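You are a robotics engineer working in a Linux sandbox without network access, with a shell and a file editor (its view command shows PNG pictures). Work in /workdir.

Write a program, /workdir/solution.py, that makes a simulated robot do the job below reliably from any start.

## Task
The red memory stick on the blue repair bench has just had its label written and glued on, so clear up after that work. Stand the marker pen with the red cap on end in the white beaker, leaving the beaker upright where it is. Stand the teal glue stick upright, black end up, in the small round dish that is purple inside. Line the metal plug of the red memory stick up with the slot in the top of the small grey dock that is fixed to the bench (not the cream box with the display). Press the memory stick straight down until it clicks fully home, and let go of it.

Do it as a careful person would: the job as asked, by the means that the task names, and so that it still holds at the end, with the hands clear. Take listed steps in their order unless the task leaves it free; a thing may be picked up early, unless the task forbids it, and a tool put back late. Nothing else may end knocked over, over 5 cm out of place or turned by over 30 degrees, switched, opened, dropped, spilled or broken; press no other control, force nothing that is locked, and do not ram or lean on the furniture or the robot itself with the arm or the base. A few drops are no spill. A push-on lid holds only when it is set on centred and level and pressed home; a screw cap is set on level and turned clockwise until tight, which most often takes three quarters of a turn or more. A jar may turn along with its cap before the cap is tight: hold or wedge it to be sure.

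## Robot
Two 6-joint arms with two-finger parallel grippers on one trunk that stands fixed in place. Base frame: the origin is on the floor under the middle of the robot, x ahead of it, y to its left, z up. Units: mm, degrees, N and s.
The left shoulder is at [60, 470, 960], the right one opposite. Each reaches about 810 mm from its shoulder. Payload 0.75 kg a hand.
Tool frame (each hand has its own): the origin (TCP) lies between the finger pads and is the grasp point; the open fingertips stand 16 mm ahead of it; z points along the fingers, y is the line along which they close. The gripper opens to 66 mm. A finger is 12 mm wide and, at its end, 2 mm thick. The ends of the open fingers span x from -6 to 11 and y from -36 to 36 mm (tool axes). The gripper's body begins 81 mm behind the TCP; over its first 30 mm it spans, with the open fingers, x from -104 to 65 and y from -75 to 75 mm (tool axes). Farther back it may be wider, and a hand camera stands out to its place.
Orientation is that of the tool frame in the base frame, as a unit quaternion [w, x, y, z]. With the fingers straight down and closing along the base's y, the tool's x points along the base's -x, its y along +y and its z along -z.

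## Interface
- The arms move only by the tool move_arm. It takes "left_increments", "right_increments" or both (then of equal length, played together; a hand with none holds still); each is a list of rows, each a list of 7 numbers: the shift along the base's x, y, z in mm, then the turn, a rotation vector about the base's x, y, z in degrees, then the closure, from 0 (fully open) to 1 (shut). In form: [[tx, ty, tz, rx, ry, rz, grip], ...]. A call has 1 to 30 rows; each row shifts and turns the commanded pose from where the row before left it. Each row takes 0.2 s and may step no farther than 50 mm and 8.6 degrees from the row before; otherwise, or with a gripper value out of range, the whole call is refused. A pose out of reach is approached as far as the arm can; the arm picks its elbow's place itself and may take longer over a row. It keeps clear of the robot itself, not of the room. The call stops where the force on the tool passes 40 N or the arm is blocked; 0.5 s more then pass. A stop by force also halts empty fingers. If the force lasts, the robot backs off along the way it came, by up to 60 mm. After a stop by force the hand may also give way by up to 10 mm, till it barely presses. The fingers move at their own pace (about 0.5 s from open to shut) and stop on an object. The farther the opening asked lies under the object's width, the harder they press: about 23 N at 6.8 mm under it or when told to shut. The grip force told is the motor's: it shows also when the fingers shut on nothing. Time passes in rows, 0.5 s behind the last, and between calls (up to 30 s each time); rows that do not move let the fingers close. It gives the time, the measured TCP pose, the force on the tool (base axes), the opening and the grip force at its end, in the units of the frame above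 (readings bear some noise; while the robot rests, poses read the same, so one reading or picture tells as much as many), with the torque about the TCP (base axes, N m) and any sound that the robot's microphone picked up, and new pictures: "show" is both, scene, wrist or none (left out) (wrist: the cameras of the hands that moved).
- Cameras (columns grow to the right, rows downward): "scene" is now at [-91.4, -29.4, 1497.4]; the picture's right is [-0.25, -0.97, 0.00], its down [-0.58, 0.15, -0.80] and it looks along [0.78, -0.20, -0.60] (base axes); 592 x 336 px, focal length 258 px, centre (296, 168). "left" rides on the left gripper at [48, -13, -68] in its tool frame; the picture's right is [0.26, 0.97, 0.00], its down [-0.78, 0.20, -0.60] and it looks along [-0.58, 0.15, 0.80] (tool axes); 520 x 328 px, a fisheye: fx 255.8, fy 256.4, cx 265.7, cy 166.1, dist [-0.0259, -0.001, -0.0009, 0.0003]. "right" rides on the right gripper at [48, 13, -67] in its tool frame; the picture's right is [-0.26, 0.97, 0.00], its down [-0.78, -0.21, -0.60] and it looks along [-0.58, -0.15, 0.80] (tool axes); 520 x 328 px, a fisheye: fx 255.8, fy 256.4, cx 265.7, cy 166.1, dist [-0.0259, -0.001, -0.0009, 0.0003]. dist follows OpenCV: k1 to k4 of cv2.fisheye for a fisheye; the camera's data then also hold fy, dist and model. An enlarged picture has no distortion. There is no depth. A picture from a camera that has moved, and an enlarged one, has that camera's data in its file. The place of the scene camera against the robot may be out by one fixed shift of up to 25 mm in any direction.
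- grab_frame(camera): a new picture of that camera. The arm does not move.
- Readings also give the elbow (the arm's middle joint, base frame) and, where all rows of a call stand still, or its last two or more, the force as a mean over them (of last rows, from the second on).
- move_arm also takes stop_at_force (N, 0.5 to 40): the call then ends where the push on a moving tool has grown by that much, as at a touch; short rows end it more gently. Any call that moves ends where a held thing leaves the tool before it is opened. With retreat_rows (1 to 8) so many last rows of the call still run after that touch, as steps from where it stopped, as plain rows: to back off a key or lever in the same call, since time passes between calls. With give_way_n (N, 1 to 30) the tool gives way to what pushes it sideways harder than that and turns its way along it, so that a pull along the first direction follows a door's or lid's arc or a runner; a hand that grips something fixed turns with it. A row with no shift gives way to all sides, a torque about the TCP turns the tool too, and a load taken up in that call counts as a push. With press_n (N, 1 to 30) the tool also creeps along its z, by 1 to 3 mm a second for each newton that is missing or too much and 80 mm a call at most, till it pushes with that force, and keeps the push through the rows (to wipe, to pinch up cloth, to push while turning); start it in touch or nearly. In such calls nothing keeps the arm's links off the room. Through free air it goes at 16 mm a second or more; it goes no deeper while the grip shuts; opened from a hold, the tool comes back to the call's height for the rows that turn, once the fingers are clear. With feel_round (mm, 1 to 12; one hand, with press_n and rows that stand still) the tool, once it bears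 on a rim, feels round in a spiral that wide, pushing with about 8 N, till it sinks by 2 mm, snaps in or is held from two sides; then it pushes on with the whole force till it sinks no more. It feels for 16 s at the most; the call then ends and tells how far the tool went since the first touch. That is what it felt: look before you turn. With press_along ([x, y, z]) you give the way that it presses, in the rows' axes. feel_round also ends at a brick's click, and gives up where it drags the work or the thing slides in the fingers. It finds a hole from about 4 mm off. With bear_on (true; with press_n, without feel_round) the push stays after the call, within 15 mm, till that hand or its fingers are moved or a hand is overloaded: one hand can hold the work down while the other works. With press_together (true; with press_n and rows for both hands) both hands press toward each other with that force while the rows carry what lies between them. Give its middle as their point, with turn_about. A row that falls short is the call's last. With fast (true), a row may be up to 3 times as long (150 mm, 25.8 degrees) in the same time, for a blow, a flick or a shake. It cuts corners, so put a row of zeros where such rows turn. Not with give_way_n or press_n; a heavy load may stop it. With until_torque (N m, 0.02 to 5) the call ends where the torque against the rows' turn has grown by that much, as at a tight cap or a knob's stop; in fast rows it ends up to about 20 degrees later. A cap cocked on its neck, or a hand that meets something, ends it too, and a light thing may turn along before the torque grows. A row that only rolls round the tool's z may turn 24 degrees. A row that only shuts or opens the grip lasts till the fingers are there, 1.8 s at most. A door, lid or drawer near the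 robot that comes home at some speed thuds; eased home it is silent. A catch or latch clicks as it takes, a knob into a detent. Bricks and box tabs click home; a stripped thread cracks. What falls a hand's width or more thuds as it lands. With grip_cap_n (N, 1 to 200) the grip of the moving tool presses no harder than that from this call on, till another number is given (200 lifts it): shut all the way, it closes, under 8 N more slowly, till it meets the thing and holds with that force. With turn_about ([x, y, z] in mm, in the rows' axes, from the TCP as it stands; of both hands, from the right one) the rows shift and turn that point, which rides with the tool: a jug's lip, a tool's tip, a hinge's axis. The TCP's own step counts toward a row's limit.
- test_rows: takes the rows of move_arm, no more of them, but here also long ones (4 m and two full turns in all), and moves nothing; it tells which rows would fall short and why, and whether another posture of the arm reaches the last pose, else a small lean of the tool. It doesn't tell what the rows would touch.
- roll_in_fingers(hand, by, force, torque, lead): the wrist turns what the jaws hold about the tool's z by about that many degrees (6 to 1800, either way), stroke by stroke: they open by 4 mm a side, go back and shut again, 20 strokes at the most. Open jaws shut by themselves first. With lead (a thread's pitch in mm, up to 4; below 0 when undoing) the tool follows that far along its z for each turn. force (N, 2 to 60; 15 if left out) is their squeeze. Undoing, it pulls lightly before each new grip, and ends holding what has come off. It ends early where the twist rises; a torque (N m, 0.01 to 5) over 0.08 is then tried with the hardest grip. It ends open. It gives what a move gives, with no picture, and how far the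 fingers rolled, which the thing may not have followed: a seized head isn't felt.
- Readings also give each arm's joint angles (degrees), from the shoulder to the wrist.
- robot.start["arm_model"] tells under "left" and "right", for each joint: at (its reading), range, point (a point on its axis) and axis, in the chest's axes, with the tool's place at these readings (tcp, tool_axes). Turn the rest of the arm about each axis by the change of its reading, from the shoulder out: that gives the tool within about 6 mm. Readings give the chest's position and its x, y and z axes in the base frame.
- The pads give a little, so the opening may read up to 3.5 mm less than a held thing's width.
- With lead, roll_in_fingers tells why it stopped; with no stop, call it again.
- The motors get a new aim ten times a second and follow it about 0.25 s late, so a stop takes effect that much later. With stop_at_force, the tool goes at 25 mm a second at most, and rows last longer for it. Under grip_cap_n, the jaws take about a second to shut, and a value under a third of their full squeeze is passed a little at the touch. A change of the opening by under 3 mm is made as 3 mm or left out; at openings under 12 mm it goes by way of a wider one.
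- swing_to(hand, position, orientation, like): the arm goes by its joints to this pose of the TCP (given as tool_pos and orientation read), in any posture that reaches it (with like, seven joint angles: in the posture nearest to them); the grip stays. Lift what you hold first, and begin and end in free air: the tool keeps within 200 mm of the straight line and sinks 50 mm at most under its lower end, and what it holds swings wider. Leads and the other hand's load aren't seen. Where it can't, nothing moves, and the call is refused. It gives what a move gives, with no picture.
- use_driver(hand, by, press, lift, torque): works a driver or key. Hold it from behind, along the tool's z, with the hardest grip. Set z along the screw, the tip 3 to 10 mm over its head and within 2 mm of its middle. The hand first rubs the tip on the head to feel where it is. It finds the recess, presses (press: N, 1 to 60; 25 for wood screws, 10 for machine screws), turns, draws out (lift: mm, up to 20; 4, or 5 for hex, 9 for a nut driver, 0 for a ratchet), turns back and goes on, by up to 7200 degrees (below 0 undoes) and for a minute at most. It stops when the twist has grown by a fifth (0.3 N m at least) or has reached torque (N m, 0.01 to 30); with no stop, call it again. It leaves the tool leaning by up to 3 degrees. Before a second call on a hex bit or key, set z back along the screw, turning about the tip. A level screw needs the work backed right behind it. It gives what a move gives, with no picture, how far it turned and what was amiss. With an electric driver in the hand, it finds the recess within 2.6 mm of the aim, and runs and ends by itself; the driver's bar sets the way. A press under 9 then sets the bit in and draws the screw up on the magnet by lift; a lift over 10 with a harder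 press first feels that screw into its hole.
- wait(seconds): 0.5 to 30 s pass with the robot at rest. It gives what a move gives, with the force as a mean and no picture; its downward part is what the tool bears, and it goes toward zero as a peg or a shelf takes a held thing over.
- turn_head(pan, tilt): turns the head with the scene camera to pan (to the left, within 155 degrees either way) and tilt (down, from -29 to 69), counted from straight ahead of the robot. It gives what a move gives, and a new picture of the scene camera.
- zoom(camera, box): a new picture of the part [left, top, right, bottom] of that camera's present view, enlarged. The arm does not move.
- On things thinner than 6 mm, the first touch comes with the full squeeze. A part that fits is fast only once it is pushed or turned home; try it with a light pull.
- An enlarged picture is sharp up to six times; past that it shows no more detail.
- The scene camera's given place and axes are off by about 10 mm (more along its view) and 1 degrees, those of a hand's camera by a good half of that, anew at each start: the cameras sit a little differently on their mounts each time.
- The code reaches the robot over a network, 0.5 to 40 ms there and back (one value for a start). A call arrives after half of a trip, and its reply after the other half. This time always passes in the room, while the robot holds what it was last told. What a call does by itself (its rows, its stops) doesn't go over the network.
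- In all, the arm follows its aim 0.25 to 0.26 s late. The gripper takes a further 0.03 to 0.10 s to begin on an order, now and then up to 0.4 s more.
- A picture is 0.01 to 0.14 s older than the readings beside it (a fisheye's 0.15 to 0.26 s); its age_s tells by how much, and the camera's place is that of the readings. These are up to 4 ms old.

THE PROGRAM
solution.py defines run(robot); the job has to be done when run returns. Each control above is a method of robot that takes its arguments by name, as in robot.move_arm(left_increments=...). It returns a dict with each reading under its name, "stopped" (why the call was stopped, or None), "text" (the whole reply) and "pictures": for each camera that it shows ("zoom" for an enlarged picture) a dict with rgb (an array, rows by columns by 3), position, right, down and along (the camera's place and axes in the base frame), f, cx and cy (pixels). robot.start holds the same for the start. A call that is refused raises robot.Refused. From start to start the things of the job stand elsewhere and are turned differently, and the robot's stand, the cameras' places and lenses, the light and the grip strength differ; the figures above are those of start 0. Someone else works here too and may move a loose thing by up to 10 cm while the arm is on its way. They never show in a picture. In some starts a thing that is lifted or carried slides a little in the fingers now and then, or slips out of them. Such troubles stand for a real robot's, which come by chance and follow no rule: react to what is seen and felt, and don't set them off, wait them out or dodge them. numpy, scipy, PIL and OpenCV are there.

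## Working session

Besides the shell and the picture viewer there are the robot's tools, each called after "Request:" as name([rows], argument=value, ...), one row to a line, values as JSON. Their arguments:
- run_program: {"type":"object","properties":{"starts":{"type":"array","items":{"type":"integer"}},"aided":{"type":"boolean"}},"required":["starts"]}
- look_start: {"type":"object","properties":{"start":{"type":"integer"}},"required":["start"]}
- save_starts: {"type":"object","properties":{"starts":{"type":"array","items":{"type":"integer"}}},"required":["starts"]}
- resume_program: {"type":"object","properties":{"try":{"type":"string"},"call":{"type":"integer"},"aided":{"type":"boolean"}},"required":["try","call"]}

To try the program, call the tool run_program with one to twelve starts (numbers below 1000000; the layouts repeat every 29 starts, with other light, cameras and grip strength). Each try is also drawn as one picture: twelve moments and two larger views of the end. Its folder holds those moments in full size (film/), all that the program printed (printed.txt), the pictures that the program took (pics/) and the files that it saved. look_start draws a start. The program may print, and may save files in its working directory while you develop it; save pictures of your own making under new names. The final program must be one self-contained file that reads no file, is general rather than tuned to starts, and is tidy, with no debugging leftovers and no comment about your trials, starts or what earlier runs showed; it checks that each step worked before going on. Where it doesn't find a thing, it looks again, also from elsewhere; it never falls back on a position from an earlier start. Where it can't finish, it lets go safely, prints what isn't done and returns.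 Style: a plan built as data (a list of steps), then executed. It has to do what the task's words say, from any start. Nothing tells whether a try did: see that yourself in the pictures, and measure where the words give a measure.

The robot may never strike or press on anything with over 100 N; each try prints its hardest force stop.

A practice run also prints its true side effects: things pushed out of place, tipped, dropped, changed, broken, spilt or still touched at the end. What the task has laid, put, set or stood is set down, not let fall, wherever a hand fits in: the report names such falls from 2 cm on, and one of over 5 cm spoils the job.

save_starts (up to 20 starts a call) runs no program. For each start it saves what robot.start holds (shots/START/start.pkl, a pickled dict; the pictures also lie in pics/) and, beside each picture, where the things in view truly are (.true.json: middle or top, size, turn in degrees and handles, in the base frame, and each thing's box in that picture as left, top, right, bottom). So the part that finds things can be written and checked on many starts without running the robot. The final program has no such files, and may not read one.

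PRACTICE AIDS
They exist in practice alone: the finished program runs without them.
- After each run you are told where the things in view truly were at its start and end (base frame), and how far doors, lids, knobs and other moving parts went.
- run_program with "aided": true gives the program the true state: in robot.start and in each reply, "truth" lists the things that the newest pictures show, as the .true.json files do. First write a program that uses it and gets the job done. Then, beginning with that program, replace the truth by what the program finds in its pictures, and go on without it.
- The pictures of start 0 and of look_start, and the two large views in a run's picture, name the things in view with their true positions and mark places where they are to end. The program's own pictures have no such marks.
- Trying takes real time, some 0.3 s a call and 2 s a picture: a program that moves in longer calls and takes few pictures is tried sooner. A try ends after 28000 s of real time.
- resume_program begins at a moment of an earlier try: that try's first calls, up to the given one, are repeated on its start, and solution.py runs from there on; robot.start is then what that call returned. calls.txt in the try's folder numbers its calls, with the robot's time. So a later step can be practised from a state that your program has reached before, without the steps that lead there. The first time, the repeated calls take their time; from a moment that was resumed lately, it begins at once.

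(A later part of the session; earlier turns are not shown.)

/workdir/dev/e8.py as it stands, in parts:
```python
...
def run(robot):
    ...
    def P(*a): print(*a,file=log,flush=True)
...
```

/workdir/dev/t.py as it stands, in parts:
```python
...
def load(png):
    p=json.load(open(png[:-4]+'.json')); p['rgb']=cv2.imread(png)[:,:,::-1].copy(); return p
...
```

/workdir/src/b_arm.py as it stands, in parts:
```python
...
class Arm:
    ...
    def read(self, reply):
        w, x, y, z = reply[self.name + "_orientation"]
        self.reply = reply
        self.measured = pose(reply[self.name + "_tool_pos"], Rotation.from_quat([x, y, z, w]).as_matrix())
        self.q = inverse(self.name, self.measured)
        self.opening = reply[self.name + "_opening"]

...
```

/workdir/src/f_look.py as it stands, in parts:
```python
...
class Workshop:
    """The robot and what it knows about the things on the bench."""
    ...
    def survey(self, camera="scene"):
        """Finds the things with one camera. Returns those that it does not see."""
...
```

```bash
cd /workdir && cat src/e_things.py src/f_look.py
```

```text
# ------------------------------------------------------------------ things

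BENCH_TOP = 900.0
FINGER_TIP = 16.0
FAR = 45.0   # distances beyond this count as clear
LYING = np.array([[0.0, 0.0, 1.0], [1.0, 0.0, 0.0], [0.0, 1.0, 0.0]])   # z along the bench, y up


class Thing:
    """A thing on the bench: its visible parts about its middle, how it can rest, and where it is."""

    def __init__(self, name, parts, rests, bulk=None, fixed=False, most_roll=28):
        self.name, self.parts, self.rests, self.fixed = name, parts, rests, fixed
        self.most_roll = most_roll   # how far a hand that picks it up may be rolled about its axis
        self.bulk = [Part(None, corners) for corners in bulk] if bulk else parts   # what the hand must avoid
        self.corners = np.vstack([part.corners for part in parts])
        self.width, _, self.length = np.ptp(self.corners, axis=0)
        self.radius = max(np.linalg.norm(part.corners, axis=1).max() for part in self.bulk)
        self.grain = np.clip(self.radius / 9, 3.0, 10.0)
        self.points = surface(parts, 12)
        self.pose = None
        self.inside = None   # the thing that it has been put into

    def resting(self, place, R):
        """The pose in which it rests on the bench at this place when turned so."""
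        return pose([place[0], place[1], BENCH_TOP - (self.corners @ R[2]).min()], R)

    def levelled(self, T):
        """The resting pose that is nearest to a pose."""
        R, yaws = max(self.rests, key=lambda rest: abs(rest[0][2] @ T[2, :3]) + 0.3 * (rest[0] is LYING))
        return self.resting(T[:3, 3], rot(z=heading(T[:3, :3] @ R[0]) * (len(yaws) > 1)) @ R)

    def distance(self, points):
        """How near the nearest of the points comes to it, up to FAR."""
        near = points[np.linalg.norm(points - self.pose[:3, 3], axis=1) < self.radius + FAR]
        near = carry(inv(self.pose), near)
        return min(part.depth(near).min(initial=FAR) for part in self.bulk)


def make_things():
    upright, level, lying = (np.eye(3), [0]), (np.eye(3), range(0, 180, 10)), (LYING, range(0, 360, 10))
    case = block((-90, 90), (-60, 60), (-20, 20), 7)
    body, slot = block((-30, 30), (-20, 20), (-15, 10), 3), block((-9.4, 9.4), (-5.85, 5.85), (10, 15))
    stave = np.array([(r + thick, r * side, z) for r, z in ((33, -60), (40.5, 60))
                      for thick in (0, 3.5) for side in (-0.29, 0.29)])
    return {
        "box": Thing("cream box", [Part("cream", case)], [level], fixed=True,
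                     bulk=[case, block((-80, 80), (-50, 50), (20, 36)), block((-112, 112), (-50, 50), (-20, -14))]),
        "beaker": Thing("beaker", [Part("white", turned((36.2, -60), (44, 60)))], [upright],
                        bulk=[stave @ rot(z=a) for a in range(0, 360, 30)]),
        "glue": Thing("glue stick", [Part("teal", turned((12.85, -43.8), (12.85, 37.4))),
                                     Part(None, turned((11.8, -49), (11.8, -43.8))),
                                     Part("black", turned((13.15, 37.4), (13.15, 49)))], [upright, lying]),
        "dish": Thing("dish", [Part("purple", turned((31.9, 5.8), (31.9, 6.05))),
                               Part(None, turned((35, -6), (35, 6)))], [upright]),
        "dock": Thing("dock", [Part("grey", body), Part("black", slot)], [level], fixed=True,
                      bulk=[body, slot, block((-50, 50), (-13, 13), (-15, -9))]),
        "pen": Thing("marker pen", [Part("red", turned((9.15, 20.8), (9.15, 63.3), (7, 67.5))),
                                    Part("white", turned((8.7, -59.7), (8.7, 18.6))),
                                    Part("red", turned((8.7, -67.5), (8.7, -59.7)))], [lying]),
        "stick": Thing("memory stick", [Part("red", block((-9, 9), (-4.5, 4.5), (-11.5, 20.5), 2)),
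                                        Part("metal", block((-6, 6), (-2.25, 2.25), (-20.5, -11.5)))], [lying],
                       most_roll=14),
    }


@lru_cache(maxsize=None)
def finger_parts(opening):
    """The front and the rear pieces of both fingers, in the tool frame."""
    tip = [(x, y, FINGER_TIP) for x in (-4.9, 4.9) for y in (0, 1.7)]
    middle = [(-18.5, 3.8, -22), (16.4, 3.8, -22), (-14.5, 18.8, -22), (12.5, 18.8, -22)]
    root = [(x, y, -75) for x in (-32, 30) for y in (9, 30)]
    return [[Part("black", (np.array(piece) + [0, opening / 2, 0]) * [1, side, 1], creases=False) for side in (-1, 1)]
            for piece in (tip + middle, middle + root)]


HAND_BODY = [Part(None, corners) for corners in (
    block((-28, 28), (-75, 75), (-105, -78)), block((-104, 0), (-27, 27), (-135, -81)),
    block((40, 66), (-28, 28), (-105, -65)), turned((45, -105), (45, -230), sides=8))]


@lru_cache(maxsize=None)
def hand_points(opening):
    """Points on the fronts of the fingers, and on the rest of the hand."""
    front, rear = finger_parts(opening)
    return surface(front, 6), surface(rear + HAND_BODY, 12)


# ----------------------------------------------------------------- looking

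SURE = 0.6                                # likeness from which a thing counts as seen
ON_BENCH = (20, 20, 0.5, 0.5, 0.5, 10)    # how far a fit may stray, in mm and degrees
NEAR_BENCH = (20, 20, 4, 1, 1, 10)
FREE = (25, 25, 25, 4, 4, 4)
WORK_AREA = np.array([[120.0, -500.0], [950.0, 500.0]])


def locate(parts, guesses, view, radius, grain, spread, blockers=(), keep=4):
    """The pose near the guesses that is most like the picture, and its likeness."""
    best = None, 0.0
    for T in search(parts, guesses, view, radius, grain, blockers if radius < 50 else (), keep):
        for slack in (2.5 * grain, grain):
            T = fit(parts, T, view, spread, slack, blockers)
        best = max(best, (T, likeness(parts, T, view, blockers)), key=lambda item: item[1])
    return best


class Workshop:
    """The robot and what it knows about the things on the bench."""

    def __init__(self, robot):
        self.robot = robot
        self.arms = {name: Arm(robot, name) for name in SIDE}
        self.things = make_things()
        self.lenses = {name: View(picture) for name, picture in robot.start["pictures"].items()}
        self.head_given = self.lenses["scene"].camera
        self.head_fix = np.eye(4)
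        self.head_start = robot.start["head pan, tilt"]

    def standing(self, *but):
        """The things whose places are known and that no hand holds."""
        held = [arm.held for arm in self.arms.values()]
        return [thing for thing in self.things.values() if thing.pose is not None and thing not in [*held, *but]]

    def placed(self, camera, given):
        """Where a camera truly is, from the place that its picture gives."""
        if camera == "scene":
            return self.head_fix @ given
        arm = self.arms[camera]
        mount = np.eye(4) if arm.mount is None else arm.mount
        return arm.pose @ mount @ pose(arm.camera[:3, 3], arm.measured[:3, :3].T @ given[:3, :3])

    def picture(self, camera, points=None, margin=25.0):
        """A new view from a camera: the whole of it, or the part round some points."""
        lens, arm = self.lenses[camera], self.arms.get(camera)
        if points is None:
            reply = self.robot.grab_frame(camera=camera)
        else:
            lens.camera = self.placed(camera, arm.measured @ arm.camera if arm else self.head_given)
            pixels, border = lens.project(points), margin / lens.pixel_size(points.mean(0))
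            low, high = np.clip([pixels.min(0) - border, pixels.max(0) + border], 0, lens.size)
            half = np.minimum(np.maximum((high - low) / 2, [50, 30]), lens.size / 2)
            middle = np.clip((low + high) / 2, half, lens.size - half)
            reply = self.robot.zoom(camera=camera, box=[int(v) for v in np.r_[middle - half, middle + half]])
        picture, = reply["pictures"].values()
        return View(picture, self.placed(camera, camera_pose(picture)))

    def blockers(self, camera, *but):
        """The parts that may hide something from a camera, each with its pose."""
        found = [(part, thing.pose) for thing in self.standing(*but) for part in thing.parts]
        for name, arm in self.arms.items():
            front, rear = finger_parts(round(arm.opening))
            if camera in (name, "scene"):
                found += [(part, arm.pose) for part in front + rear + HAND_BODY * (camera == "scene")]
                if arm.held and arm.held not in but:
                    found += [(part, arm.pose @ arm.hold) for part in arm.held.parts]
        return found

    def vacant(self, thing, T):
        """Whether no other thing is known to fill the place of this pose."""
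        points = carry(T, 0.8 * thing.corners)
        return all(other.distance(points) > -3 for other in self.standing(thing) if other.name != "dish")

    def candidates(self, thing, camera, view):
        """Resting poses of a thing that a view makes likely, sought at the patches of its colour."""
        key = thing.parts[0]
        pixel = view.pixel_size(np.r_[WORK_AREA.mean(0), BENCH_TOP])
        grain, size = max(thing.grain, 1.3 * pixel), np.median(np.ptp(key.corners, axis=0)) / pixel
        patch, around, bench = (cv2.GaussianBlur(view.mask(colour), (0, 0), share * size)
                                for colour, share in ((key.colour, 0.25), (key.colour, 0.9), ("bench", 0.9)))
        merit = (patch - around) * np.minimum(bench, 0.3)
        grid = np.mgrid[tuple(slice(low, high, 4) for low, high in WORK_AREA.T)].T
        poses = []
        for R, yaws in thing.rests:
            ways = [thing.resting((0, 0), rot(z=yaw) @ R) for yaw in yaws]
            places = np.insert(grid, 2, carry(ways[0], key.corners.mean(0))[2], axis=-1)
            pixels = view.project(places)
            score = sample(merit, pixels) * view.inside(pixels)
            for _ in range(8):
                place = places[np.unravel_index(score.argmax(), score.shape)]
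                if score.max() > 0.01:
                    poses += [shifted(T, place - carry(T, key.corners.mean(0))) for T in ways]
                score[np.linalg.norm(places - place, axis=-1) < max(25, 0.5 * size * pixel)] = 0
        blockers = self.blockers(camera, thing)
        found = [fit(thing.parts, T, view, ON_BENCH, 2 * grain, blockers)
                 for T in search(thing.parts, poses, view, 3.5 * grain, grain, keep=12)]
        found = [T for T in found if self.vacant(thing, T)]
        return sorted(found, key=lambda T: -likeness(thing.parts, T, view, blockers))[:3]

    def confirm(self, thing, camera, guess, radius=12.0, spread=ON_BENCH):
        """Looks closely where a thing is thought to be. Returns its pose, or None."""
        view = self.picture(camera, carry(guess, thing.corners), radius + 12)
        guesses = [varied(guess, np.array([0, 0, 0, 0, 0, yaw])) for yaw in (0, -12, 12, 180)]
        T, like = locate(thing.parts, guesses, view, radius, thing.grain, spread, self.blockers(camera, thing))
        return T if like > SURE else None

    def level_head(self, guess):
        """Corrects the scene camera's height and tilt so that the fixed box stands on the bench."""
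        box = self.things["box"]
        T = self.confirm(box, "scene", guess, 30.0, FREE)
        if T is not None:
            box.pose = box.levelled(T) if box.pose is None else min(
                (box.pose, box.pose @ pose(R=rot(z=180))), key=lambda B: gap(B, T)[1])
            self.head_fix = box.pose @ inv(T) @ self.head_fix
        return T is not None

    def survey(self, camera="scene"):
        """Finds the things with one camera. Returns those that it does not see."""
        box, views, unseen = self.things["box"], {}, []
        if box.pose is None and not (camera == "scene" and any(
                self.level_head(T) for T in self.candidates(box, camera, self.picture(camera)))):
            return list(self.things.values())

        def guesses(thing):
            if thing.pose is not None:
                yield thing.pose
            for margin in (260.0, None):
                if margin not in views:
                    views[margin] = self.picture(camera, margin and carry(box.pose, box.corners), margin)
                yield from self.candidates(thing, camera, views[margin])

        held = [arm.held for arm in self.arms.values()]
        for thing in self.things.values():
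            if thing in held or thing.inside or thing is box:
                continue
            found = (self.confirm(thing, camera, guess) for guess in guesses(thing))
            T = next((T for T in found if T is not None and self.vacant(thing, T)), None)
            if T is None:
                unseen.append(thing)
            else:
                thing.pose = thing.levelled(T)
        return unseen

    def calibrate(self, arm, view):
        """Finds how the hand camera sits on its mount, from the outline of the fingers."""
        front, rear = finger_parts(round(arm.opening))
        camera, view.camera = view.camera, inv(arm.pose) @ view.camera
        found = []
        for T in search(front, [pose((0, 0, z)) for z in range(-24, 25, 3)], view, 20, 2.0, keep=3):
            for _ in range(2):
                T = fit(front, T, view, (6, 6, 6, 0.5, 0.5, 0.5), 4, [(part, T) for part in rear])
            found.append((likeness(front, T, view, [(part, T) for part in rear]), T))
        like, T = max(found, key=lambda item: item[0], default=(0, None))
        if like < 0.8:
            raise Trouble(f"the {arm.name} camera does not show its fingers clearly")
        arm.mount = inv(T)
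        view.camera = arm.pose @ arm.mount @ view.camera

    def take_bearings(self, arm, radius=25.0):
        """Corrects an arm's pose by what its camera sees of the known things. Returns the view."""
        view = self.picture(arm.name)
        if arm.mount is None:
            self.calibrate(arm, view)
            radius = 49.0
        things = [thing for thing in self.standing() if not thing.inside]
        origin = pose(np.mean([thing.pose[:3, 3] for thing in things], axis=0))
        parts = [part.moved(inv(origin) @ thing.pose) for thing in things for part in thing.parts]
        guesses = [varied(origin, np.array([0, 0, z, 0, 0, yaw])) for z in (0, -12, 12) for yaw in (0, -4, 4)]
        T, like = locate(parts, guesses, view, radius, 7.0, FREE, self.blockers(arm.name, *self.standing()), keep=2)
        if like > 0.45:
            arm.truly_at(origin @ inv(T) @ arm.pose)
            view.camera = origin @ inv(T) @ view.camera
        return view

    def sight(self, arm, thing):
        """Finds a resting thing exactly, with the camera of a hand that is near it."""
        T = self.confirm(thing, arm.name, thing.pose, spread=NEAR_BENCH)
        if T is None:
            raise Trouble(f"the {thing.name} is not where it was")
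        thing.pose = thing.levelled(T)
        arm.shift[2] += thing.pose[2, 3] - T[2, 3]

    def inspect_hold(self, arm):
        """Finds how the held thing sits in the fingers. Returns the likeness of that."""
        thing = arm.held
        view = self.picture(arm.name, carry(arm.pose @ arm.hold, thing.corners), 12)
        view.camera = inv(arm.pose) @ view.camera
        pads = pose((0, 0, FINGER_TIP - 5))
        guesses = [pose((0, 0, z)) @ pads @ pose(R=rot(y=swing)) @ inv(pads) @ arm.hold
                   for z in (0, -4, 4) for swing in (0, -8, 8, -18, 18, -30, 30)]
        front, rear = finger_parts(round(arm.opening))
        T, like = locate(thing.parts, guesses, view, 10.0, 3.0, (5, 0.7, 5, 1.5, 6, 1.5),
                         [(part, np.eye(4)) for part in front + rear])
        if like > SURE:
            arm.hold = T
        return like
```

```bash
cd /workdir && cat src/g_plan.py src/y_steps.py dev/mk.sh dev/t.py dev/plan.py dev/e8.py
```

```text
# ---------------------------------------------------------------- planning

APPROACH = 40.0   # from where the fingers go straight at a thing
LIFT = 45.0

Grip = namedtuple("Grip", "arm hold opening merit")   # hold: the thing's pose in the tool frame
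Seat = namedtuple("Seat", "entry final merit")        # poses of the thing, against its target


def backed(T, distance):
    return T @ pose((0, 0, -distance))


def room(shop, T, opening, ignore=(), load=None):
    """The hand's distance, with the points of its load, from the bench and the things on it."""
    tips, rest = hand_points(round(opening))
    rest = carry(T, rest if load is None else np.vstack([rest, load]))
    points = np.vstack([carry(T, tips), rest])
    return min([rest[:, 2].min() - BENCH_TOP, FAR] + [thing.distance(points) for thing in shop.standing(*ignore)])


def ease(shop, arm, poses, opening, ignore=()):
    """How comfortably a hand takes these poses: None if it cannot, else up to about 2."""
    postures = list(itertools.takewhile(lambda q: joint_room(q) > 1, map(arm.posture, poses)))
    if len(postures) < len(poses):
        return None
    joints = min(map(joint_room, postures))
    space = min(room(shop, T, opening, ignore) for T in poses)
    if space < 3:
        return None
    return 2 - np.exp(-joints / 6) - np.exp(-(space - 3) / 7) - (max(abs(q[3]) for q in postures) / 170) ** 2


def grip_poses(thing, stations):
    """Tool poses in which the fingers can close on a resting thing, at stations along its axis.

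    Each comes with the angle by which the hand is rolled about a lying thing to gain reach.
    """
    middle, axis = thing.pose[:3, 3], thing.pose[:3, 2]
    if abs(axis[2]) > 0.9:
        for towards, tilt, station in itertools.product(range(0, 360, 15), (35, 45, 55, 65), stations):
            yield backed(pose(middle + axis * station, leaning(towards, tilt)), 5), 0
        return
    rolls = [roll for roll in range(-28, 29, 7) if abs(roll) <= thing.most_roll]
    for way, tilt, spin, roll, station in itertools.product((1, -1), range(0, 51, 5), (0, 180), rolls, stations):
        R = rot(*(roll * axis)) @ leaning(heading(way * axis), tilt, spin)
        height = BENCH_TOP + 0.3 + np.abs(R[2]) @ [4.9, thing.width / 2 + 1.7, FINGER_TIP]
        yield backed(pose(middle + axis * station, R), (height - middle[2]) / abs(R[2, 2])), abs(roll)


def grips(shop, arms, thing, stations):
    """The ways in which the arms can pick a thing up."""
    for arm, (T, roll) in itertools.product(arms, grip_poses(thing, stations)):
        for play, loss in ((16, 0.0), (9, 0.25)):
            merit = ease(shop, arm, [T, backed(T, APPROACH), raised(T, LIFT)], thing.width + play, [thing])
            if merit is not None:
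                yield Grip(arm, inv(T) @ thing.pose, thing.width + play, merit - loss - (roll / thing.most_roll) ** 2)
                break


def seats(shop, step, arm, hold):
    """The ways in which an arm can stand a thing that it holds so in the step's target."""
    thing, target = shop.things[step.thing], shop.things[step.into]
    flip = rot(x=180.0 * (inv(hold)[2, 3] < 0 and step.either_end))
    for yaw, lean in itertools.product(step.yaws, step.leans):
        R = rot(z=yaw) @ flip
        tip = rot(*(lean * R @ hold[1, :3]))
        up = tip @ UP
        foot = (step.floor + thing.width / 2 * np.sin(np.radians(abs(lean)))) * UP - thing.length / 3 * up * [1, 1, 0]
        final = pose(foot + up * thing.length / 2, tip @ R)
        entry = shifted(final, up * step.depth)
        merit = ease(shop, arm, [target.pose @ T @ inv(hold) for T in (final, entry)], thing.width + 10, [thing])
        if merit is not None:
            yield Seat(entry, final, merit - abs(lean) / 60)


def best_way(shop, step, arms, known=None):
    """The best grip that both picks the step's thing up and seats it, or None."""
    known = {} if known is None else known
    best = None
    for grip in grips(shop, arms, shop.things[step.thing], step.stations):
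        tool = inv(grip.hold)
        kind = (grip.arm.name, *np.round(tool[2] / [0.05, 0.05, 0.05, 6]), *np.round(tool[0, :3], 1) * (len(step.yaws) < 3))
        if kind not in known:
            known[kind] = max((seat.merit for seat in seats(shop, step, grip.arm, grip.hold)), default=None)
        if known[kind] is not None:
            merit = grip.merit + known[kind] + step.liking(grip.hold)
            if best is None or merit > best.merit:
                best = grip._replace(merit=merit)
    return best


# -------------------------------------------------------------------- plan

Step = namedtuple("Step", "words thing into stations either_end yaws leans floor depth liking")

PLAN = [
    Step("stand the marker pen in the beaker", "pen", "beaker", stations=(-56, -47, 47, 54), either_end=True,
         yaws=range(0, 360, 15), leans=(0, -8, 8, -16, 16), floor=-53.0, depth=135.0,
         liking=lambda hold: 0.2 * (hold[0, 3] < 0)),
    Step("stand the glue stick in the dish", "glue", "dish", stations=(8, 20), either_end=False,
         yaws=range(0, 360, 15), leans=(0,), floor=-3.0, depth=35.0, liking=lambda hold: 0.0),
    Step("press the memory stick into the dock", "stick", "dock", stations=(12,), either_end=False,
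         yaws=(0, 180), leans=(0,), floor=6.0, depth=20.0, liking=lambda hold: 3.0 * (hold[0, 3] > 0)),
]
#!/bin/bash
cat /workdir/src/*.py "$@" > /workdir/solution.py
import glob,json,pickle,sys,os,time
for f in sorted(glob.glob('/workdir/src/*.py')): exec(compile(open(f).read(),f,'exec'))
np.set_printoptions(suppress=True,precision=2,linewidth=170)
def load(png):
    p=json.load(open(png[:-4]+'.json')); p['rgb']=cv2.imread(png)[:,:,::-1].copy(); return p
def draw(view,items,sc=1,gamma=.7):
    im=(255*(view.rgb[:,:,::-1]/255)**gamma).astype(np.uint8); im=np.ascontiguousarray(cv2.resize(im,None,fx=sc,fy=sc,interpolation=cv2.INTER_CUBIC))
    for parts,T,col in items:
        e=outline(parts,T,view,5*view.pixel_size(T[:3,3]))[0]
        for u in (view.project(carry(T,e.point))+.5)*sc-.5: cv2.circle(im,(int(round(u[0]*8)),int(round(u[1]*8))),6,col,-1,cv2.LINE_AA,3)
    return im
def sheet(ims,cols,f='/tmp/a.png',sc=1):
    h=max(i.shape[0] for i in ims); w=max(i.shape[1] for i in ims); g=[]
    for i in ims:
        c=np.zeros((h,w,3),np.uint8); c[:i.shape[0],:i.shape[1]]=i; g.append(c)
    while len(g)%cols: g.append(np.zeros_like(g[0]))
    o=np.vstack([np.hstack(g[i:i+cols]) for i in range(0,len(g),cols)])
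    cv2.imwrite(f,cv2.resize(o,None,fx=sc,fy=sc,interpolation=cv2.INTER_AREA))
from scipy.optimize import least_squares
exec(open('/workdir/dev/t.py').read())
exec(open('/workdir/dev/lay.py').read().split('if __name')[0])
class R: pass
def world(s):
    r=R(); r.start=pickle.load(open(f'/workdir/shots/{s}/start.pkl','rb')); W=Workshop(r); L=lay(s); d=np.array(L['memory stick dock']['centre'])*[1,1,0]; T=W.things
    for n,k in {'rinsing beaker':'beaker','bed glue dauber':'glue','glue dish':'dish'}.items(): T[k].pose=T[k].resting(L[n]['centre'],np.eye(3))
    T['pen'].pose=T['pen'].resting(L['marker pen']['centre'],rot(z=L['marker pen']['yaw'])@LYING)
    T['stick'].pose=T['stick'].resting(d+[-134,-77,0],rot(z=45)@LYING); T['dock'].pose=T['dock'].resting(d,rot(z=45)); T['box'].pose=T['box'].resting(d+[127,-127,0],rot(z=45))
    return W
def desc(W,arm,T,op,ig):
    return 'hd%4.0f t%2.0f/%2.0f %s j%2.0f r%2.0f'%(heading(T[:3,2]),angle(T[:3,2],-UP),np.degrees(np.arcsin(abs(T[2,1]))),'lo' if T[2,0]<0 else 'up',joint_room(arm.posture(T)),room(W,T,op,ig))
if __name__=='__main__':
  for s in range(29):
    W=world(s); out=[]; t=time.time()
    for st in PLAN:
        th=W.things[st.thing]; tg=W.things[st.into]; g=best_way(W,st,W.arms.values())
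        if st.thing=='glue' and g: pass
        elif g is None: out.append('NONE'.ljust(55))
        else:
            se=max(seats(W,st,g.arm,g.hold),key=lambda x:x.merit)
            out.append('%s %.1f %s>%s l%2.0f'%(g.arm.name[0],g.merit,desc(W,g.arm,th.pose@inv(g.hold),g.opening,[th]),desc(W,g.arm,tg.pose@se.final@inv(g.hold),th.width+10,[th]),min(angle(se.final[:3,2],UP),angle(se.final[:3,2],-UP))))
        th.pose=tg.pose@pose((0,0,st.floor+th.length/2))
    print('%2d'%s,' | '.join(out),round(time.time()-t,1),flush=True)
import pickle,time
def run(robot):
    log=open('log.txt','w')
    def P(*a): print(*a,file=log,flush=True)
    np.set_printoptions(suppress=True,precision=1,linewidth=170)
    W=Workshop(robot)
    for a in W.arms.values():
        if abs(a.q-a.parked).max()>2: a.follow(by_joints(a.q,a.parked))
    global locate
    old=locate
    def loc(parts,*a,**k):
        r=old(parts,*a,**k); P('   like',parts[0].colour,len(parts),round(r[1],2)); return r
    locate=loc
    t=time.process_time(); un=W.survey(); P('unseen',[u.name for u in un],time.process_time()-t)
    tr={t['name']:t for t in robot.start['truth']}
    d=np.array(tr['memory stick dock']['centre']); off=W.things['box'].pose[:3,3]-(d*[1,1,0]+[127.3,-127.3,920]); P('off',off)
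    tr['memory stick']=dict(centre=d*[1,1,0]+[-134,-77,904.5])
    for n,k in {'marker pen':'pen','rinsing beaker':'beaker','bed glue dauber':'glue','glue dish':'dish','memory stick':'stick','memory stick dock':'dock'}.items():
        T=W.things[k].pose
        if T is not None: P(k,T[:3,3]-off-tr[n]['centre'],round(heading(T[:3,2 if k in('pen','stick') else 0]),1),tr[n].get('yaw'))
```

```bash
cd /workdir && cat dev/lay.py | head -40; head -c 1500 shots/0/pics/*scene*.true.json 2>/dev/null | head -60; ls runs | tail -5; head -5 solution.py; tail -5 solution.py
```

```text
import json,numpy as np
def lay(s):
    T={}
    for c in ('scene','left','right'):
        for t in json.load(open(f'/workdir/shots/{s}/pics/000_{c}.true.json'))['things']: T[t['name']]=t
    return T
if __name__=='__main__':
  for s in range(29):
    T=lay(s); d=np.array(T['memory stick dock']['centre'][:2])
    def uv(n):
        e=np.array(T[n]['centre'][:2])-d; return '%5.0f %4.0f'%((e[0]+e[1])*.7071,(e[0]-e[1])*.7071)
    print('%2d'%s,d,'pen',uv('marker pen'),'%4.0f'%((T['marker pen']['yaw']+45+180)%360-180),'| glue',uv('bed glue dauber'),'| dish',uv('glue dish'),'| beaker',uv('rinsing beaker'))
{"time_s": 0.0, "things": [{"name": "marker pen", "centre": [486.0, -71.0, 909.0], "size": [135.0, 20.0, 18.0], "yaw": -39.0, "tilt": 0, "foot_top_z": [900.0, 918.0], "box": [246, 196, 274, 228]}, {"name": "rinsing beaker", "centre": [645.0, -221.0, 960.0], "size": [88.0, 86.0, 120.0], "yaw": 78.0, "tilt": 0, "foot_top_z": [900.0, 1020.0], "box": [283, 142, 308, 182]}, {"name": "bed glue dauber", "centre": [455.0, 93.0, 949.0], "size": [27.0, 26.0, 98.0], "yaw": -10.0, "tilt": 0, "foot_top_z": [900.0, 998.0], "box": [195, 204, 211, 234]}, {"name": "glue dish", "centre": [536.0, 0.0, 906.0], "size": [70.0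, 70.0, 12.0], "yaw": 169.0, "tilt": 0, "foot_top_z": [900.0, 912.0], "box": [226, 196, 248, 214]}, {"name": "memory stick dock", "centre": [552.0, 127.0, 915.0], "size": [100.0, 40.0, 30.0], "yaw": -135.0, "tilt": 0, "foot_top_z": [900.0, 930.0], "box": [184, 198, 210, 215]}, {"name": "first aid cabinet door", "centre": [429.0, -642.0, 1530.0], "handles": [[312.0, -713.0, 1484.0]], "moves": "turns", "axis": [0.0, 0.0, -1.0], "pivot": [550.0, -509.0, 1530.0], "now": 0.0, "shut_open": [0.0, 105.0], "box": [406, 0, 592, 87]}]}010_start3
011_start12
011_start20
011_start23
011_start3
import itertools
from collections import namedtuple
from functools import lru_cache

import cv2
    d=np.array(tr['memory stick dock']['centre']); off=W.things['box'].pose[:3,3]-(d*[1,1,0]+[127.3,-127.3,920]); P('off',off)
    tr['memory stick']=dict(centre=d*[1,1,0]+[-134,-77,904.5])
    for n,k in {'marker pen':'pen','rinsing beaker':'beaker','bed glue dauber':'glue','glue dish':'dish','memory stick':'stick','memory stick dock':'dock'}.items():
        T=W.things[k].pose
        if T is not None: P(k,T[:3,3]-off-tr[n]['centre'],round(heading(T[:3,2 if k in('pen','stick') else 0]),1),tr[n].get('yaw'))
```

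Request:
run_program(starts=[0,3,5,22], aided=true)

```text
start 0: the program ran to its end; ended at 58 s after 8 calls; force stops 0; side effects: none; picture: runs/012_start0/film.png
truly, at the start (base frame, mm): marker pen middle [486.0, -71.0, 909.0], turned -39.0 degrees; rinsing beaker middle [645.0, -221.0, 960.0], turned 78.0 degrees; bed glue dauber middle [455.0, 93.0, 949.0], turned -10.0 degrees; glue dish middle [536.0, 0.0, 906.0], turned 169.0 degrees; memory stick dock middle [552.0, 127.0, 915.0], turned -135.0 degrees; first aid cabinet door middle [429.0, -642.0, 1530.0], turned to 0.0 degrees (shut 0.0, open 105.0)
truly, at the end (base frame, mm): marker pen middle [486.0, -71.0, 909.0], turned -39.0 degrees; rinsing beaker middle [645.0, -221.0, 960.0], turned 78.0 degrees; bed glue dauber middle [455.0, 93.0, 949.0], turned -10.0 degrees; glue dish middle [536.0, 0.0, 906.0], turned 169.0 degrees; memory stick dock middle [552.0, 127.0, 915.0], turned -135.0 degrees; first aid cabinet door middle [429.0, -642.0, 1530.0], turned to 0.0 degrees (shut 0.0, open 105.0)
truly, parts that move: first aid cabinet door turns from 0 (shut) to 105 (open) degrees: 0 at the start, 0 to 0 on the way, 0 at the end

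start 3: the program ran to its end; ended at 65 s after 9 calls; force stops 0; side effects: none; picture: runs/012_start3/film.png
truly, at the start (base frame, mm): marker pen middle [465.0, -57.0, 909.0], turned 126.0 degrees; rinsing beaker middle [609.0, -183.0, 960.0], turned -23.0 degrees; bed glue dauber middle [549.0, 185.0, 949.0], turned -42.0 degrees; glue dish middle [587.0, 69.0, 906.0], turned 37.0 degrees; memory stick dock middle [552.0, 127.0, 915.0], turned -135.0 degrees
truly, at the end (base frame, mm): marker pen middle [465.0, -57.0, 909.0], turned 126.0 degrees; rinsing beaker middle [609.0, -183.0, 960.0], turned -23.0 degrees; bed glue dauber middle [549.0, 185.0, 949.0], turned -42.0 degrees; glue dish middle [587.0, 69.0, 906.0], turned 37.0 degrees; memory stick dock middle [552.0, 127.0, 915.0], turned -135.0 degrees

start 5: the program ran to its end; ended at 47 s after 9 calls; force stops 0; side effects: none; picture: runs/012_start5/film.png
truly, at the start (base frame, mm): marker pen middle [521.0, -43.0, 909.0], turned -36.0 degrees; rinsing beaker middle [680.0, -175.0, 960.0], turned 106.0 degrees; bed glue dauber middle [564.0, 216.0, 949.0], turned 39.0 degrees; glue dish middle [524.0, 76.0, 906.0], turned 136.0 degrees; memory stick dock middle [587.0, 163.0, 915.0], turned -135.0 degrees; first aid cabinet door middle [464.0, -606.0, 1530.0], turned to 0.0 degrees (shut 0.0, open 105.0)
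truly, at the end (base frame, mm): marker pen middle [521.0, -43.0, 909.0], turned -36.0 degrees; rinsing beaker middle [680.0, -175.0, 960.0], turned 106.0 degrees; bed glue dauber middle [564.0, 216.0, 949.0], turned 39.0 degrees; glue dish middle [524.0, 76.0, 906.0], turned 136.0 degrees; memory stick dock middle [587.0, 163.0, 915.0], turned -135.0 degrees; first aid cabinet door middle [464.0, -606.0, 1530.0], turned to 0.0 degrees (shut 0.0, open 105.0)
truly, parts that move: first aid cabinet door turns from 0 (shut) to 105 (open) degrees: 0 at the start, 0 to 0 on the way, 0 at the end

start 22: the program ran to its end; ended at 61 s after 9 calls; force stops 0; side effects: none; picture: runs/012_start22/film.png
truly, at the start (base frame, mm): marker pen middle [330.0, 84.0, 909.0], turned 106.0 degrees; rinsing beaker middle [493.0, -63.0, 960.0], turned -116.0 degrees; bed glue dauber middle [235.0, 211.0, 949.0], turned -179.0 degrees; glue dish middle [466.0, 234.0, 906.0], turned -112.0 degrees; memory stick dock middle [410.0, 269.0, 915.0], turned -135.0 degrees; memory stick middle [276.0, 191.0, 904.0], turned 135.0 degrees; first aid cabinet door middle [287.0, -500.0, 1530.0], turned to 0.0 degrees (shut 0.0, open 105.0); writer copy button middle [511.0, 151.0, 944.0], slid to -0.0 (shut 0.0, open 3.0); writer file dial middle [555.0, 194.0, 950.0], turned to 0.0 degrees (shut 0.0, open 120.0); timing belt middle [566.0, 438.0, 903.0], turned -133.0 degrees
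truly, at the end (base frame, mm): marker pen middle [330.0, 84.0, 909.0], turned 106.0 degrees; rinsing beaker middle [493.0, -63.0, 960.0], turned -116.0 degrees; bed glue dauber middle [235.0, 211.0, 949.0], turned -179.0 degrees; glue dish middle [466.0, 234.0, 906.0], turned -112.0 degrees; memory stick dock middle [410.0, 269.0, 915.0], turned -135.0 degrees; memory stick middle [276.0, 191.0, 904.0], turned 135.0 degrees; first aid cabinet door middle [287.0, -500.0, 1530.0], turned to 0.0 degrees (shut 0.0, open 105.0); timing belt middle [566.0, 438.0, 903.0], turned -133.0 degrees; writer file dial middle [555.0, 194.0, 950.0], turned to 0.0 degrees (shut 0.0, open 120.0); writer copy button middle [511.0, 151.0, 944.0], slid to -0.0 (shut 0.0, open 3.0)
truly, parts that move: first aid cabinet door turns from 0 (shut) to 105 (open) degrees: 0 at the start, 0 to 0 on the way, 0 at the end; writer copy button slides from 0 (shut) to 3 (open) mm: -0 at the start, -0 to -0 on the way, -0 at the end; writer file dial turns from 0 (shut) to 120 (open) degrees: 0 at the start, 0 to 0 on the way, 0 at the end
```

```bash
cd /workdir && for s in 0 3 5 22; do echo == $s; cat runs/012_start$s/log.txt; done
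```

```text
== 0
   like cream 1 0.9
   like white 1 0.92
   like None 3 0.82
   like None 2 0.94
   like grey 2 0.81
   like red 3 0.93
   like red 2 0.89
unseen [] 57.732688452000005
off [-5.1  6.3  0. ]
pen [1.  2.6 0.1] -39.2 -39.0
beaker [-0.3  0.6 -0. ] -177.9 78.0
glue [ 1.8  0.6 -0. ] 179.3 -10.0
dish [0.9 0.7 0. ] -178.8 169.0
stick [ 1.   1.2 -0. ] 44.4 None
dock [1.  0.5 0. ] -135.6 -135.0
== 3
   like cream 1 0.95
   like white 1 0.93
   like None 3 0.53
   like None 3 0.82
   like None 2 0.94
   like grey 2 0.65
   like red 3 0.92
   like red 2 0.87
unseen [] 64.879988287
off [ -2.2 -30.    0. ]
pen [-1.2 -0.1  0.2] 126.2 126.0
beaker [ 0.6  0.1 -0. ] -1.7 -23.0
glue [-0.5 -0.3  0. ] 178.4 -42.0
dish [1.  0.2 0. ] 14.8 37.0
stick [ 1.   0.5 -0. ] 44.5 None
dock [0.7 0.  0. ] 44.8 -135.0
== 5
   like cream 1 0.95
   like white 1 0.95
   like None 3 0.84
   like None 2 0.92
   like grey 2 0.25
   like grey 2 0.64
   like red 3 0.95
   like red 2 0.87
unseen [] 46.971843828
off [-13.1  16.    0. ]
pen [ 1.7 -1.1  0.1] -35.5 -36.0
beaker [ 4.  -0.1 -0. ] -17.0 106.0
glue [-4. -3.  0.] -173.2 39.0
dish [ 0.1 -2.6  0. ] 179.7 136.0
stick [ 0.  -4.1 -0. ] 45.5 None
dock [-1.5 -2.1  0. ] -134.3 -135.0
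== 22
   like cream 1 0.97
   like white 1 0.93
   like None 3 0.9
   like None 2 0.59
   like grey 2 0.62
   like red 3 0.96
   like red 2 0.87
unseen ['dish'] 58.677261795
off [-14.1   4.2   0. ]
pen [-0.1 -1.8  0.2] 107.0 106.0
beaker [ 3.2  0.6 -0. ] -12.7 -116.0
glue [ 0.1 -3.1 -0. ] 15.2 -179.0
stick [ 0.2 -3.3 -0. ] 45.2 None
dock [-1.  -1.9  0. ] -134.5 -135.0
```

View /workdir/runs/012_start0/film.png

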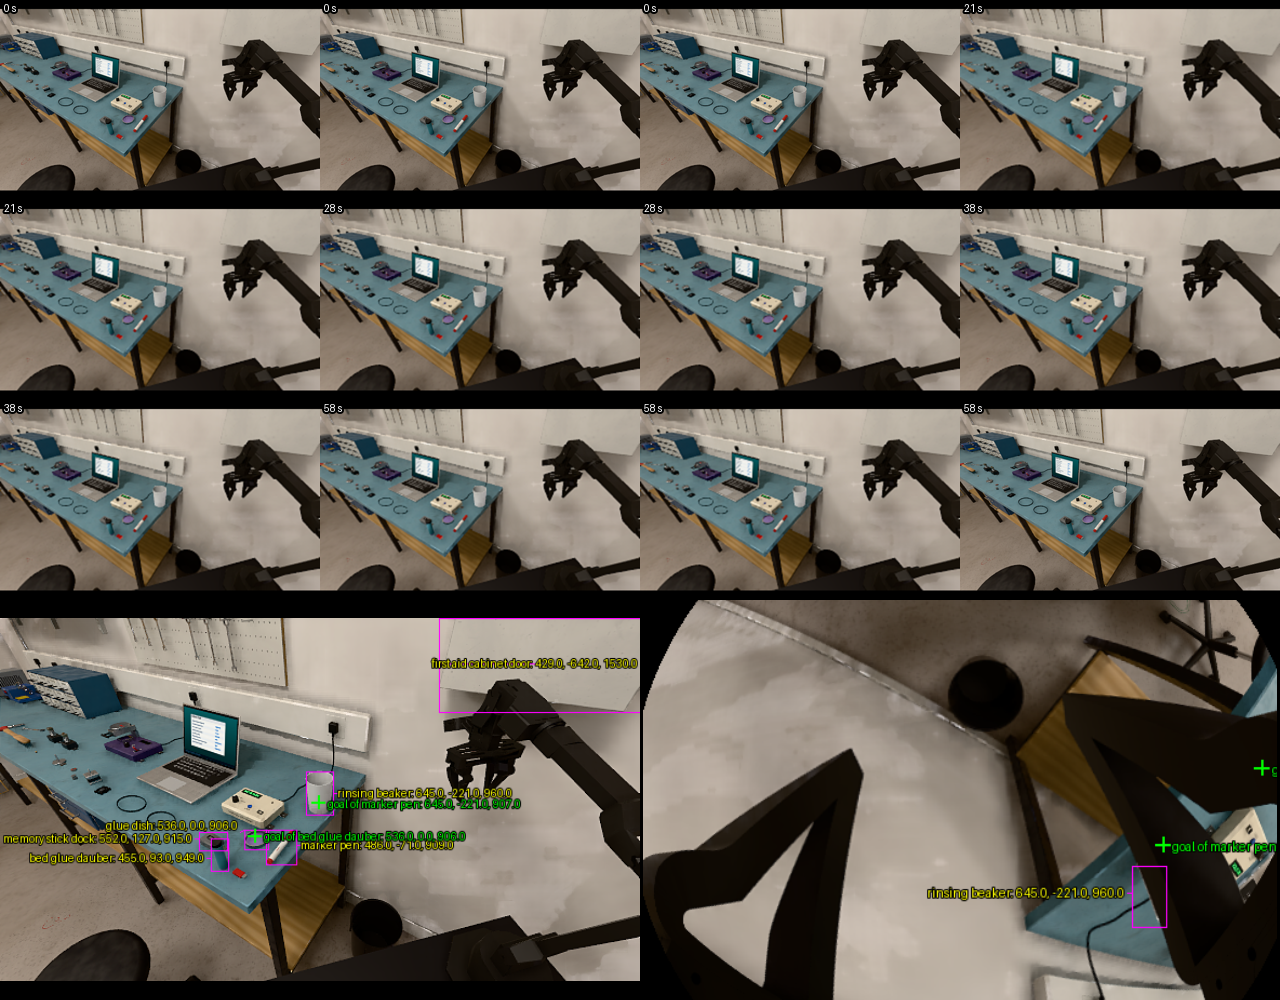

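```bash
cd /workdir && ls runs/012_start22 runs/012_start22/pics && cat runs/012_start22/calls.txt && cat > dev/prof.py <<'E'
exec(open('/workdir/dev/t.py').read())
import cProfile,pstats
class Rp:
    def __init__(s,d,st):
        s.start=pickle.load(open(f'/workdir/shots/{st}/start.pkl','rb')); s.p=[f for f in sorted(glob.glob(d+'/pics/*.png')) if not os.path.basename(f).startswith('000')]
    def grab_frame(s,**k): return {'pictures':{'x':load(s.p.pop(0))}}
    zoom=grab_frame
W=Workshop(Rp('runs/012_start0',0))
t=time.time(); c=time.process_time()
cProfile.run('W.survey()','/tmp/p'); print(time.time()-t,time.process_time()-c)
pstats.Stats('/tmp/p').sort_stats('cumtime').print_stats(25)
E
timeout 300 python -u dev/prof.py | cut -c1-150
```

```text
runs/012_start22:
calls.txt
film
film.png
log.txt
pics
printed.txt
solution.py

runs/012_start22/pics:
000_left.json
000_left.png
000_right.json
000_right.png
000_scene.json
000_scene.png
002_scene.json
002_scene.png
003_zoom.json
003_zoom.png
004_zoom.json
004_zoom.png
005_zoom.json
005_zoom.png
007_zoom.json
007_zoom.png
008_zoom.json
008_zoom.png
010_zoom.json
010_zoom.png
012_zoom.json
012_zoom.png
1 2.3 s move_arm
2 2.3 s grab_frame
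3 5.1 s zoom
4 5.7 s zoom
5 22.9 s zoom
6 23.6 s zoom
7 31.1 s zoom
8 39.9 s zoom
9 60.7 s zoomTraceback (most recent call last):
  File "/workdir/dev/prof.py", line 10, in <module>
    cProfile.run('W.survey()','/tmp/p'); print(time.time()-t,time.process_time()-c)
    ~~~~~~~~~~~~^^^^^^^^^^^^^^^^^^^^^^^
    return _pyprofile._Utils(Profile).run(statement, filename, sort)
           ~~~~~~~~~~~~~~~~~~~~~~~~~~~~~~^^^^^^^^^^^^^^^^^^^^^^^^^^^
    prof.run(statement)
    ~~~~~~~~^^^^^^^^^^^
    return self.runctx(cmd, dict, dict)
           ~~~~~~~~~~~^^^^^^^^^^^^^^^^^
    exec(cmd, globals, locals)
    ~~~~^^^^^^^^^^^^^^^^^^^^^^
  File "<string>", line 1, in <module>
  File "/workdir/src/f_look.py", line 139, in survey
    T = next((T for T in found if T is not None and self.vacant(thing, T)), None)
  File "/workdir/src/f_look.py", line 139, in <genexpr>
    T = next((T for T in found if T is not None and self.vacant(thing, T)), None)
                         ^^^^^
  File "/workdir/src/f_look.py", line 138, in <genexpr>
    found = (self.confirm(thing, camera, guess) for guess in guesses(thing))
             ~~~~~~~~~~~~^^^^^^^^^^^^^^^^^^^^^^
  File "/workdir/src/f_look.py", line 104, in confirm
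    view = self.picture(camera, carry(guess, thing.corners), radius + 12)
  File "/workdir/src/f_look.py", line 56, in picture
    reply = self.robot.zoom(camera=camera, box=[int(v) for v in np.r_[middle - half, middle + half]])
  File "/workdir/dev/prof.py", line 6, in grab_frame
    def grab_frame(s,**k): return {'pictures':{'x':load(s.p.pop(0))}}
                                                        ~~~~~~~^^^
IndexError: pop from empty list
```

```bash
cd /workdir && ls runs/012_start0/pics | grep png; cat runs/012_start0/calls.txt; echo; cat > dev/prof.py <<'E'
exec(open('/workdir/dev/t.py').read())
import cProfile,pstats
class Rp:
    def __init__(s,d,st):
        s.start=pickle.load(open(f'/workdir/shots/{st}/start.pkl','rb')); s.p=[f for f in sorted(glob.glob(d+'/pics/*.png')) if not os.path.basename(f).startswith('000')]
    def grab_frame(s,**k): return {'pictures':{'x':load(s.p.pop(0))}}
    zoom=grab_frame
W=Workshop(Rp('runs/012_start0',0))
t=time.time(); c=time.process_time()
def f():
    try: W.survey()
    except IndexError: pass
cProfile.run('f()','/tmp/p'); print(time.time()-t,time.process_time()-c)
pstats.Stats('/tmp/p').sort_stats('cumtime').print_stats(25)
E
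timeout 300 python -u dev/prof.py | cut -c1-150
```

```text
000_left.png
000_right.png
000_scene.png
001_scene.png
002_zoom.png
003_zoom.png
004_zoom.png
006_zoom.png
007_zoom.png
009_zoom.png
011_zoom.png
1 0.2 s grab_frame
2 3.2 s zoom
3 3.7 s zoom
4 20.8 s zoom
5 21.6 s zoom
6 28.4 s zoom
7 38.0 s zoom
8 57.8 s zoom

1.6398870944976807 1.639741876
Thu Dec 24 13:40:41 2026    /tmp/p

         397572 function calls (397458 primitive calls) in 1.638 seconds

   Ordered by: cumulative time
   List reduced from 274 to 25 due to restriction <25>

   ncalls  tottime  percall  cumtime  percall filename:lineno(function)
        1    0.000    0.000    1.638    1.638 {built-in method builtins.exec}
        1    0.000    0.000    1.638    1.638 <string>:1(<module>)
        1    0.000    0.000    1.638    1.638 /workdir/dev/prof.py:10(f)
        1    0.001    0.001    1.638    1.638 /workdir/src/f_look.py:119(survey)
        3    0.007    0.002    1.186    0.395 /workdir/src/f_look.py:76(candidates)
       23    0.032    0.001    0.795    0.035 /workdir/src/d_view.py:147(fit)
        1    0.000    0.000    0.664    0.664 {built-in method builtins.next}
        1    0.000    0.000    0.664    0.664 /workdir/src/f_look.py:139(<genexpr>)
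        5    0.001    0.000    0.664    0.133 /workdir/src/f_look.py:138(<genexpr>)
        6    0.000    0.000    0.552    0.092 /workdir/src/f_look.py:126(guesses)
      437    0.049    0.000    0.495    0.001 /workdir/src/d_view.py:77(outline)
        6    0.000    0.000    0.377    0.063 /workdir/src/f_look.py:102(confirm)
       12    0.000    0.000    0.270    0.022 /workdir/src/f_look.py:81(<genexpr>)
        1    0.000    0.000    0.267    0.267 {built-in method builtins.any}
        2    0.000    0.000    0.267    0.134 /workdir/src/f_look.py:122(<genexpr>)
        1    0.001    0.001    0.267    0.267 /workdir/src/f_look.py:109(level_head)
        8    0.004    0.001    0.251    0.031 /workdir/src/d_view.py:187(search)
        5    0.000    0.000    0.248    0.050 /workdir/src/f_look.py:10(locate)
      186    0.011    0.000    0.242    0.001 /workdir/src/d_view.py:94(contrast)
       17    0.236    0.014    0.236    0.014 {GaussianBlur}
     4568    0.118    0.000    0.223    0.000 /workdir/src/c_shape.py:45(hides)
      251    0.090    0.000    0.208    0.001 /workdir/src/d_view.py:115(match)
    19852    0.205    0.000    0.205    0.000 {method 'reduce' of 'numpy.ufunc' objects}
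        9    0.001    0.000    0.198    0.022 /workdir/src/f_look.py:45(picture)
        8    0.075    0.009    0.134    0.017 /workdir/src/d_view.py:22(__init__)
```

```bash
cd /workdir && cat >> dev/e8.py <<'E'

    import os
    P('cpus',os.cpu_count(),cv2.getNumThreads(),{k:v for k,v in os.environ.items() if 'THREAD' in k})
E
sed -i 's/t=time.process_time(); un=W.survey(); P(.unseen.,\[u.name for u in un\],time.process_time()-t)/t=time.process_time(); t1=time.time(); un=W.survey(); P("unseen",[u.name for u in un],time.process_time()-t,time.time()-t1)/' dev/e8.py && dev/mk.sh dev/e8.py && tail -22 solution.py | cut -c1-150
```

```text
def run(robot):
    log=open('log.txt','w')
    def P(*a): print(*a,file=log,flush=True)
    np.set_printoptions(suppress=True,precision=1,linewidth=170)
    W=Workshop(robot)
    for a in W.arms.values():
        if abs(a.q-a.parked).max()>2: a.follow(by_joints(a.q,a.parked))
    global locate
    old=locate
    def loc(parts,*a,**k):
        r=old(parts,*a,**k); P('   like',parts[0].colour,len(parts),round(r[1],2)); return r
    locate=loc
    t=time.process_time(); t1=time.time(); un=W.survey(); P("unseen",[u.name for u in un],time.process_time()-t,time.time()-t1)
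    tr={t['name']:t for t in robot.start['truth']}
    d=np.array(tr['memory stick dock']['centre']); off=W.things['box'].pose[:3,3]-(d*[1,1,0]+[127.3,-127.3,920]); P('off',off)
    tr['memory stick']=dict(centre=d*[1,1,0]+[-134,-77,904.5])
    for n,k in {'marker pen':'pen','rinsing beaker':'beaker','bed glue dauber':'glue','glue dish':'dish','memory stick':'stick','memory stick dock':'d
        T=W.things[k].pose
        if T is not None: P(k,T[:3,3]-off-tr[n]['centre'],round(heading(T[:3,2 if k in('pen','stick') else 0]),1),tr[n].get('yaw'))

    import os
    P('cpus',os.cpu_count(),cv2.getNumThreads(),{k:v for k,v in os.environ.items() if 'THREAD' in k})
```

Request:
run_program(starts=[5,22], aided=true)

```text
start 5: the program ran to its end; ended at 6 s after 9 calls; force stops 0; side effects: none; picture: runs/013_start5/film.png
truly, at the start (base frame, mm): marker pen middle [521.0, -43.0, 909.0], turned -36.0 degrees; rinsing beaker middle [680.0, -175.0, 960.0], turned 106.0 degrees; bed glue dauber middle [564.0, 216.0, 949.0], turned 39.0 degrees; glue dish middle [524.0, 76.0, 906.0], turned 136.0 degrees; memory stick dock middle [587.0, 163.0, 915.0], turned -135.0 degrees; first aid cabinet door middle [464.0, -606.0, 1530.0], turned to 0.0 degrees (shut 0.0, open 105.0)
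truly, at the end (base frame, mm): marker pen middle [521.0, -43.0, 909.0], turned -36.0 degrees; rinsing beaker middle [680.0, -175.0, 960.0], turned 106.0 degrees; bed glue dauber middle [564.0, 216.0, 949.0], turned 39.0 degrees; glue dish middle [524.0, 76.0, 906.0], turned 136.0 degrees; memory stick dock middle [587.0, 163.0, 915.0], turned -135.0 degrees; first aid cabinet door middle [464.0, -606.0, 1530.0], turned to 0.0 degrees (shut 0.0, open 105.0)
truly, parts that move: first aid cabinet door turns from 0 (shut) to 105 (open) degrees: 0 at the start, 0 to 0 on the way, 0 at the end

start 22: the program ran to its end; ended at 8 s after 10 calls; force stops 0; side effects: none; picture: runs/013_start22/film.png
truly, at the start (base frame, mm): marker pen middle [330.0, 84.0, 909.0], turned 106.0 degrees; rinsing beaker middle [493.0, -63.0, 960.0], turned -116.0 degrees; bed glue dauber middle [235.0, 211.0, 949.0], turned -179.0 degrees; glue dish middle [466.0, 234.0, 906.0], turned -112.0 degrees; memory stick dock middle [410.0, 269.0, 915.0], turned -135.0 degrees; memory stick middle [276.0, 191.0, 904.0], turned 135.0 degrees; first aid cabinet door middle [287.0, -500.0, 1530.0], turned to 0.0 degrees (shut 0.0, open 105.0); writer copy button middle [511.0, 151.0, 944.0], slid to -0.0 (shut 0.0, open 3.0); writer file dial middle [555.0, 194.0, 950.0], turned to 0.0 degrees (shut 0.0, open 120.0); timing belt middle [566.0, 438.0, 903.0], turned -133.0 degrees
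truly, at the end (base frame, mm): marker pen middle [330.0, 84.0, 909.0], turned 106.0 degrees; rinsing beaker middle [493.0, -63.0, 960.0], turned -116.0 degrees; bed glue dauber middle [235.0, 211.0, 949.0], turned -179.0 degrees; glue dish middle [466.0, 234.0, 906.0], turned -112.0 degrees; memory stick dock middle [410.0, 269.0, 915.0], turned -135.0 degrees; memory stick middle [276.0, 191.0, 904.0], turned 135.0 degrees; first aid cabinet door middle [287.0, -500.0, 1530.0], turned to 0.0 degrees (shut 0.0, open 105.0); timing belt middle [566.0, 438.0, 903.0], turned -133.0 degrees; writer file dial middle [555.0, 194.0, 950.0], turned to 0.0 degrees (shut 0.0, open 120.0); writer copy button middle [511.0, 151.0, 944.0], slid to -0.0 (shut 0.0, open 3.0)
truly, parts that move: first aid cabinet door turns from 0 (shut) to 105 (open) degrees: 0 at the start, 0 to 0 on the way, 0 at the end; writer copy button slides from 0 (shut) to 3 (open) mm: -0 at the start, -0 to -0 on the way, -0 at the end; writer file dial turns from 0 (shut) to 120 (open) degrees: 0 at the start, 0 to 0 on the way, 0 at the end
```

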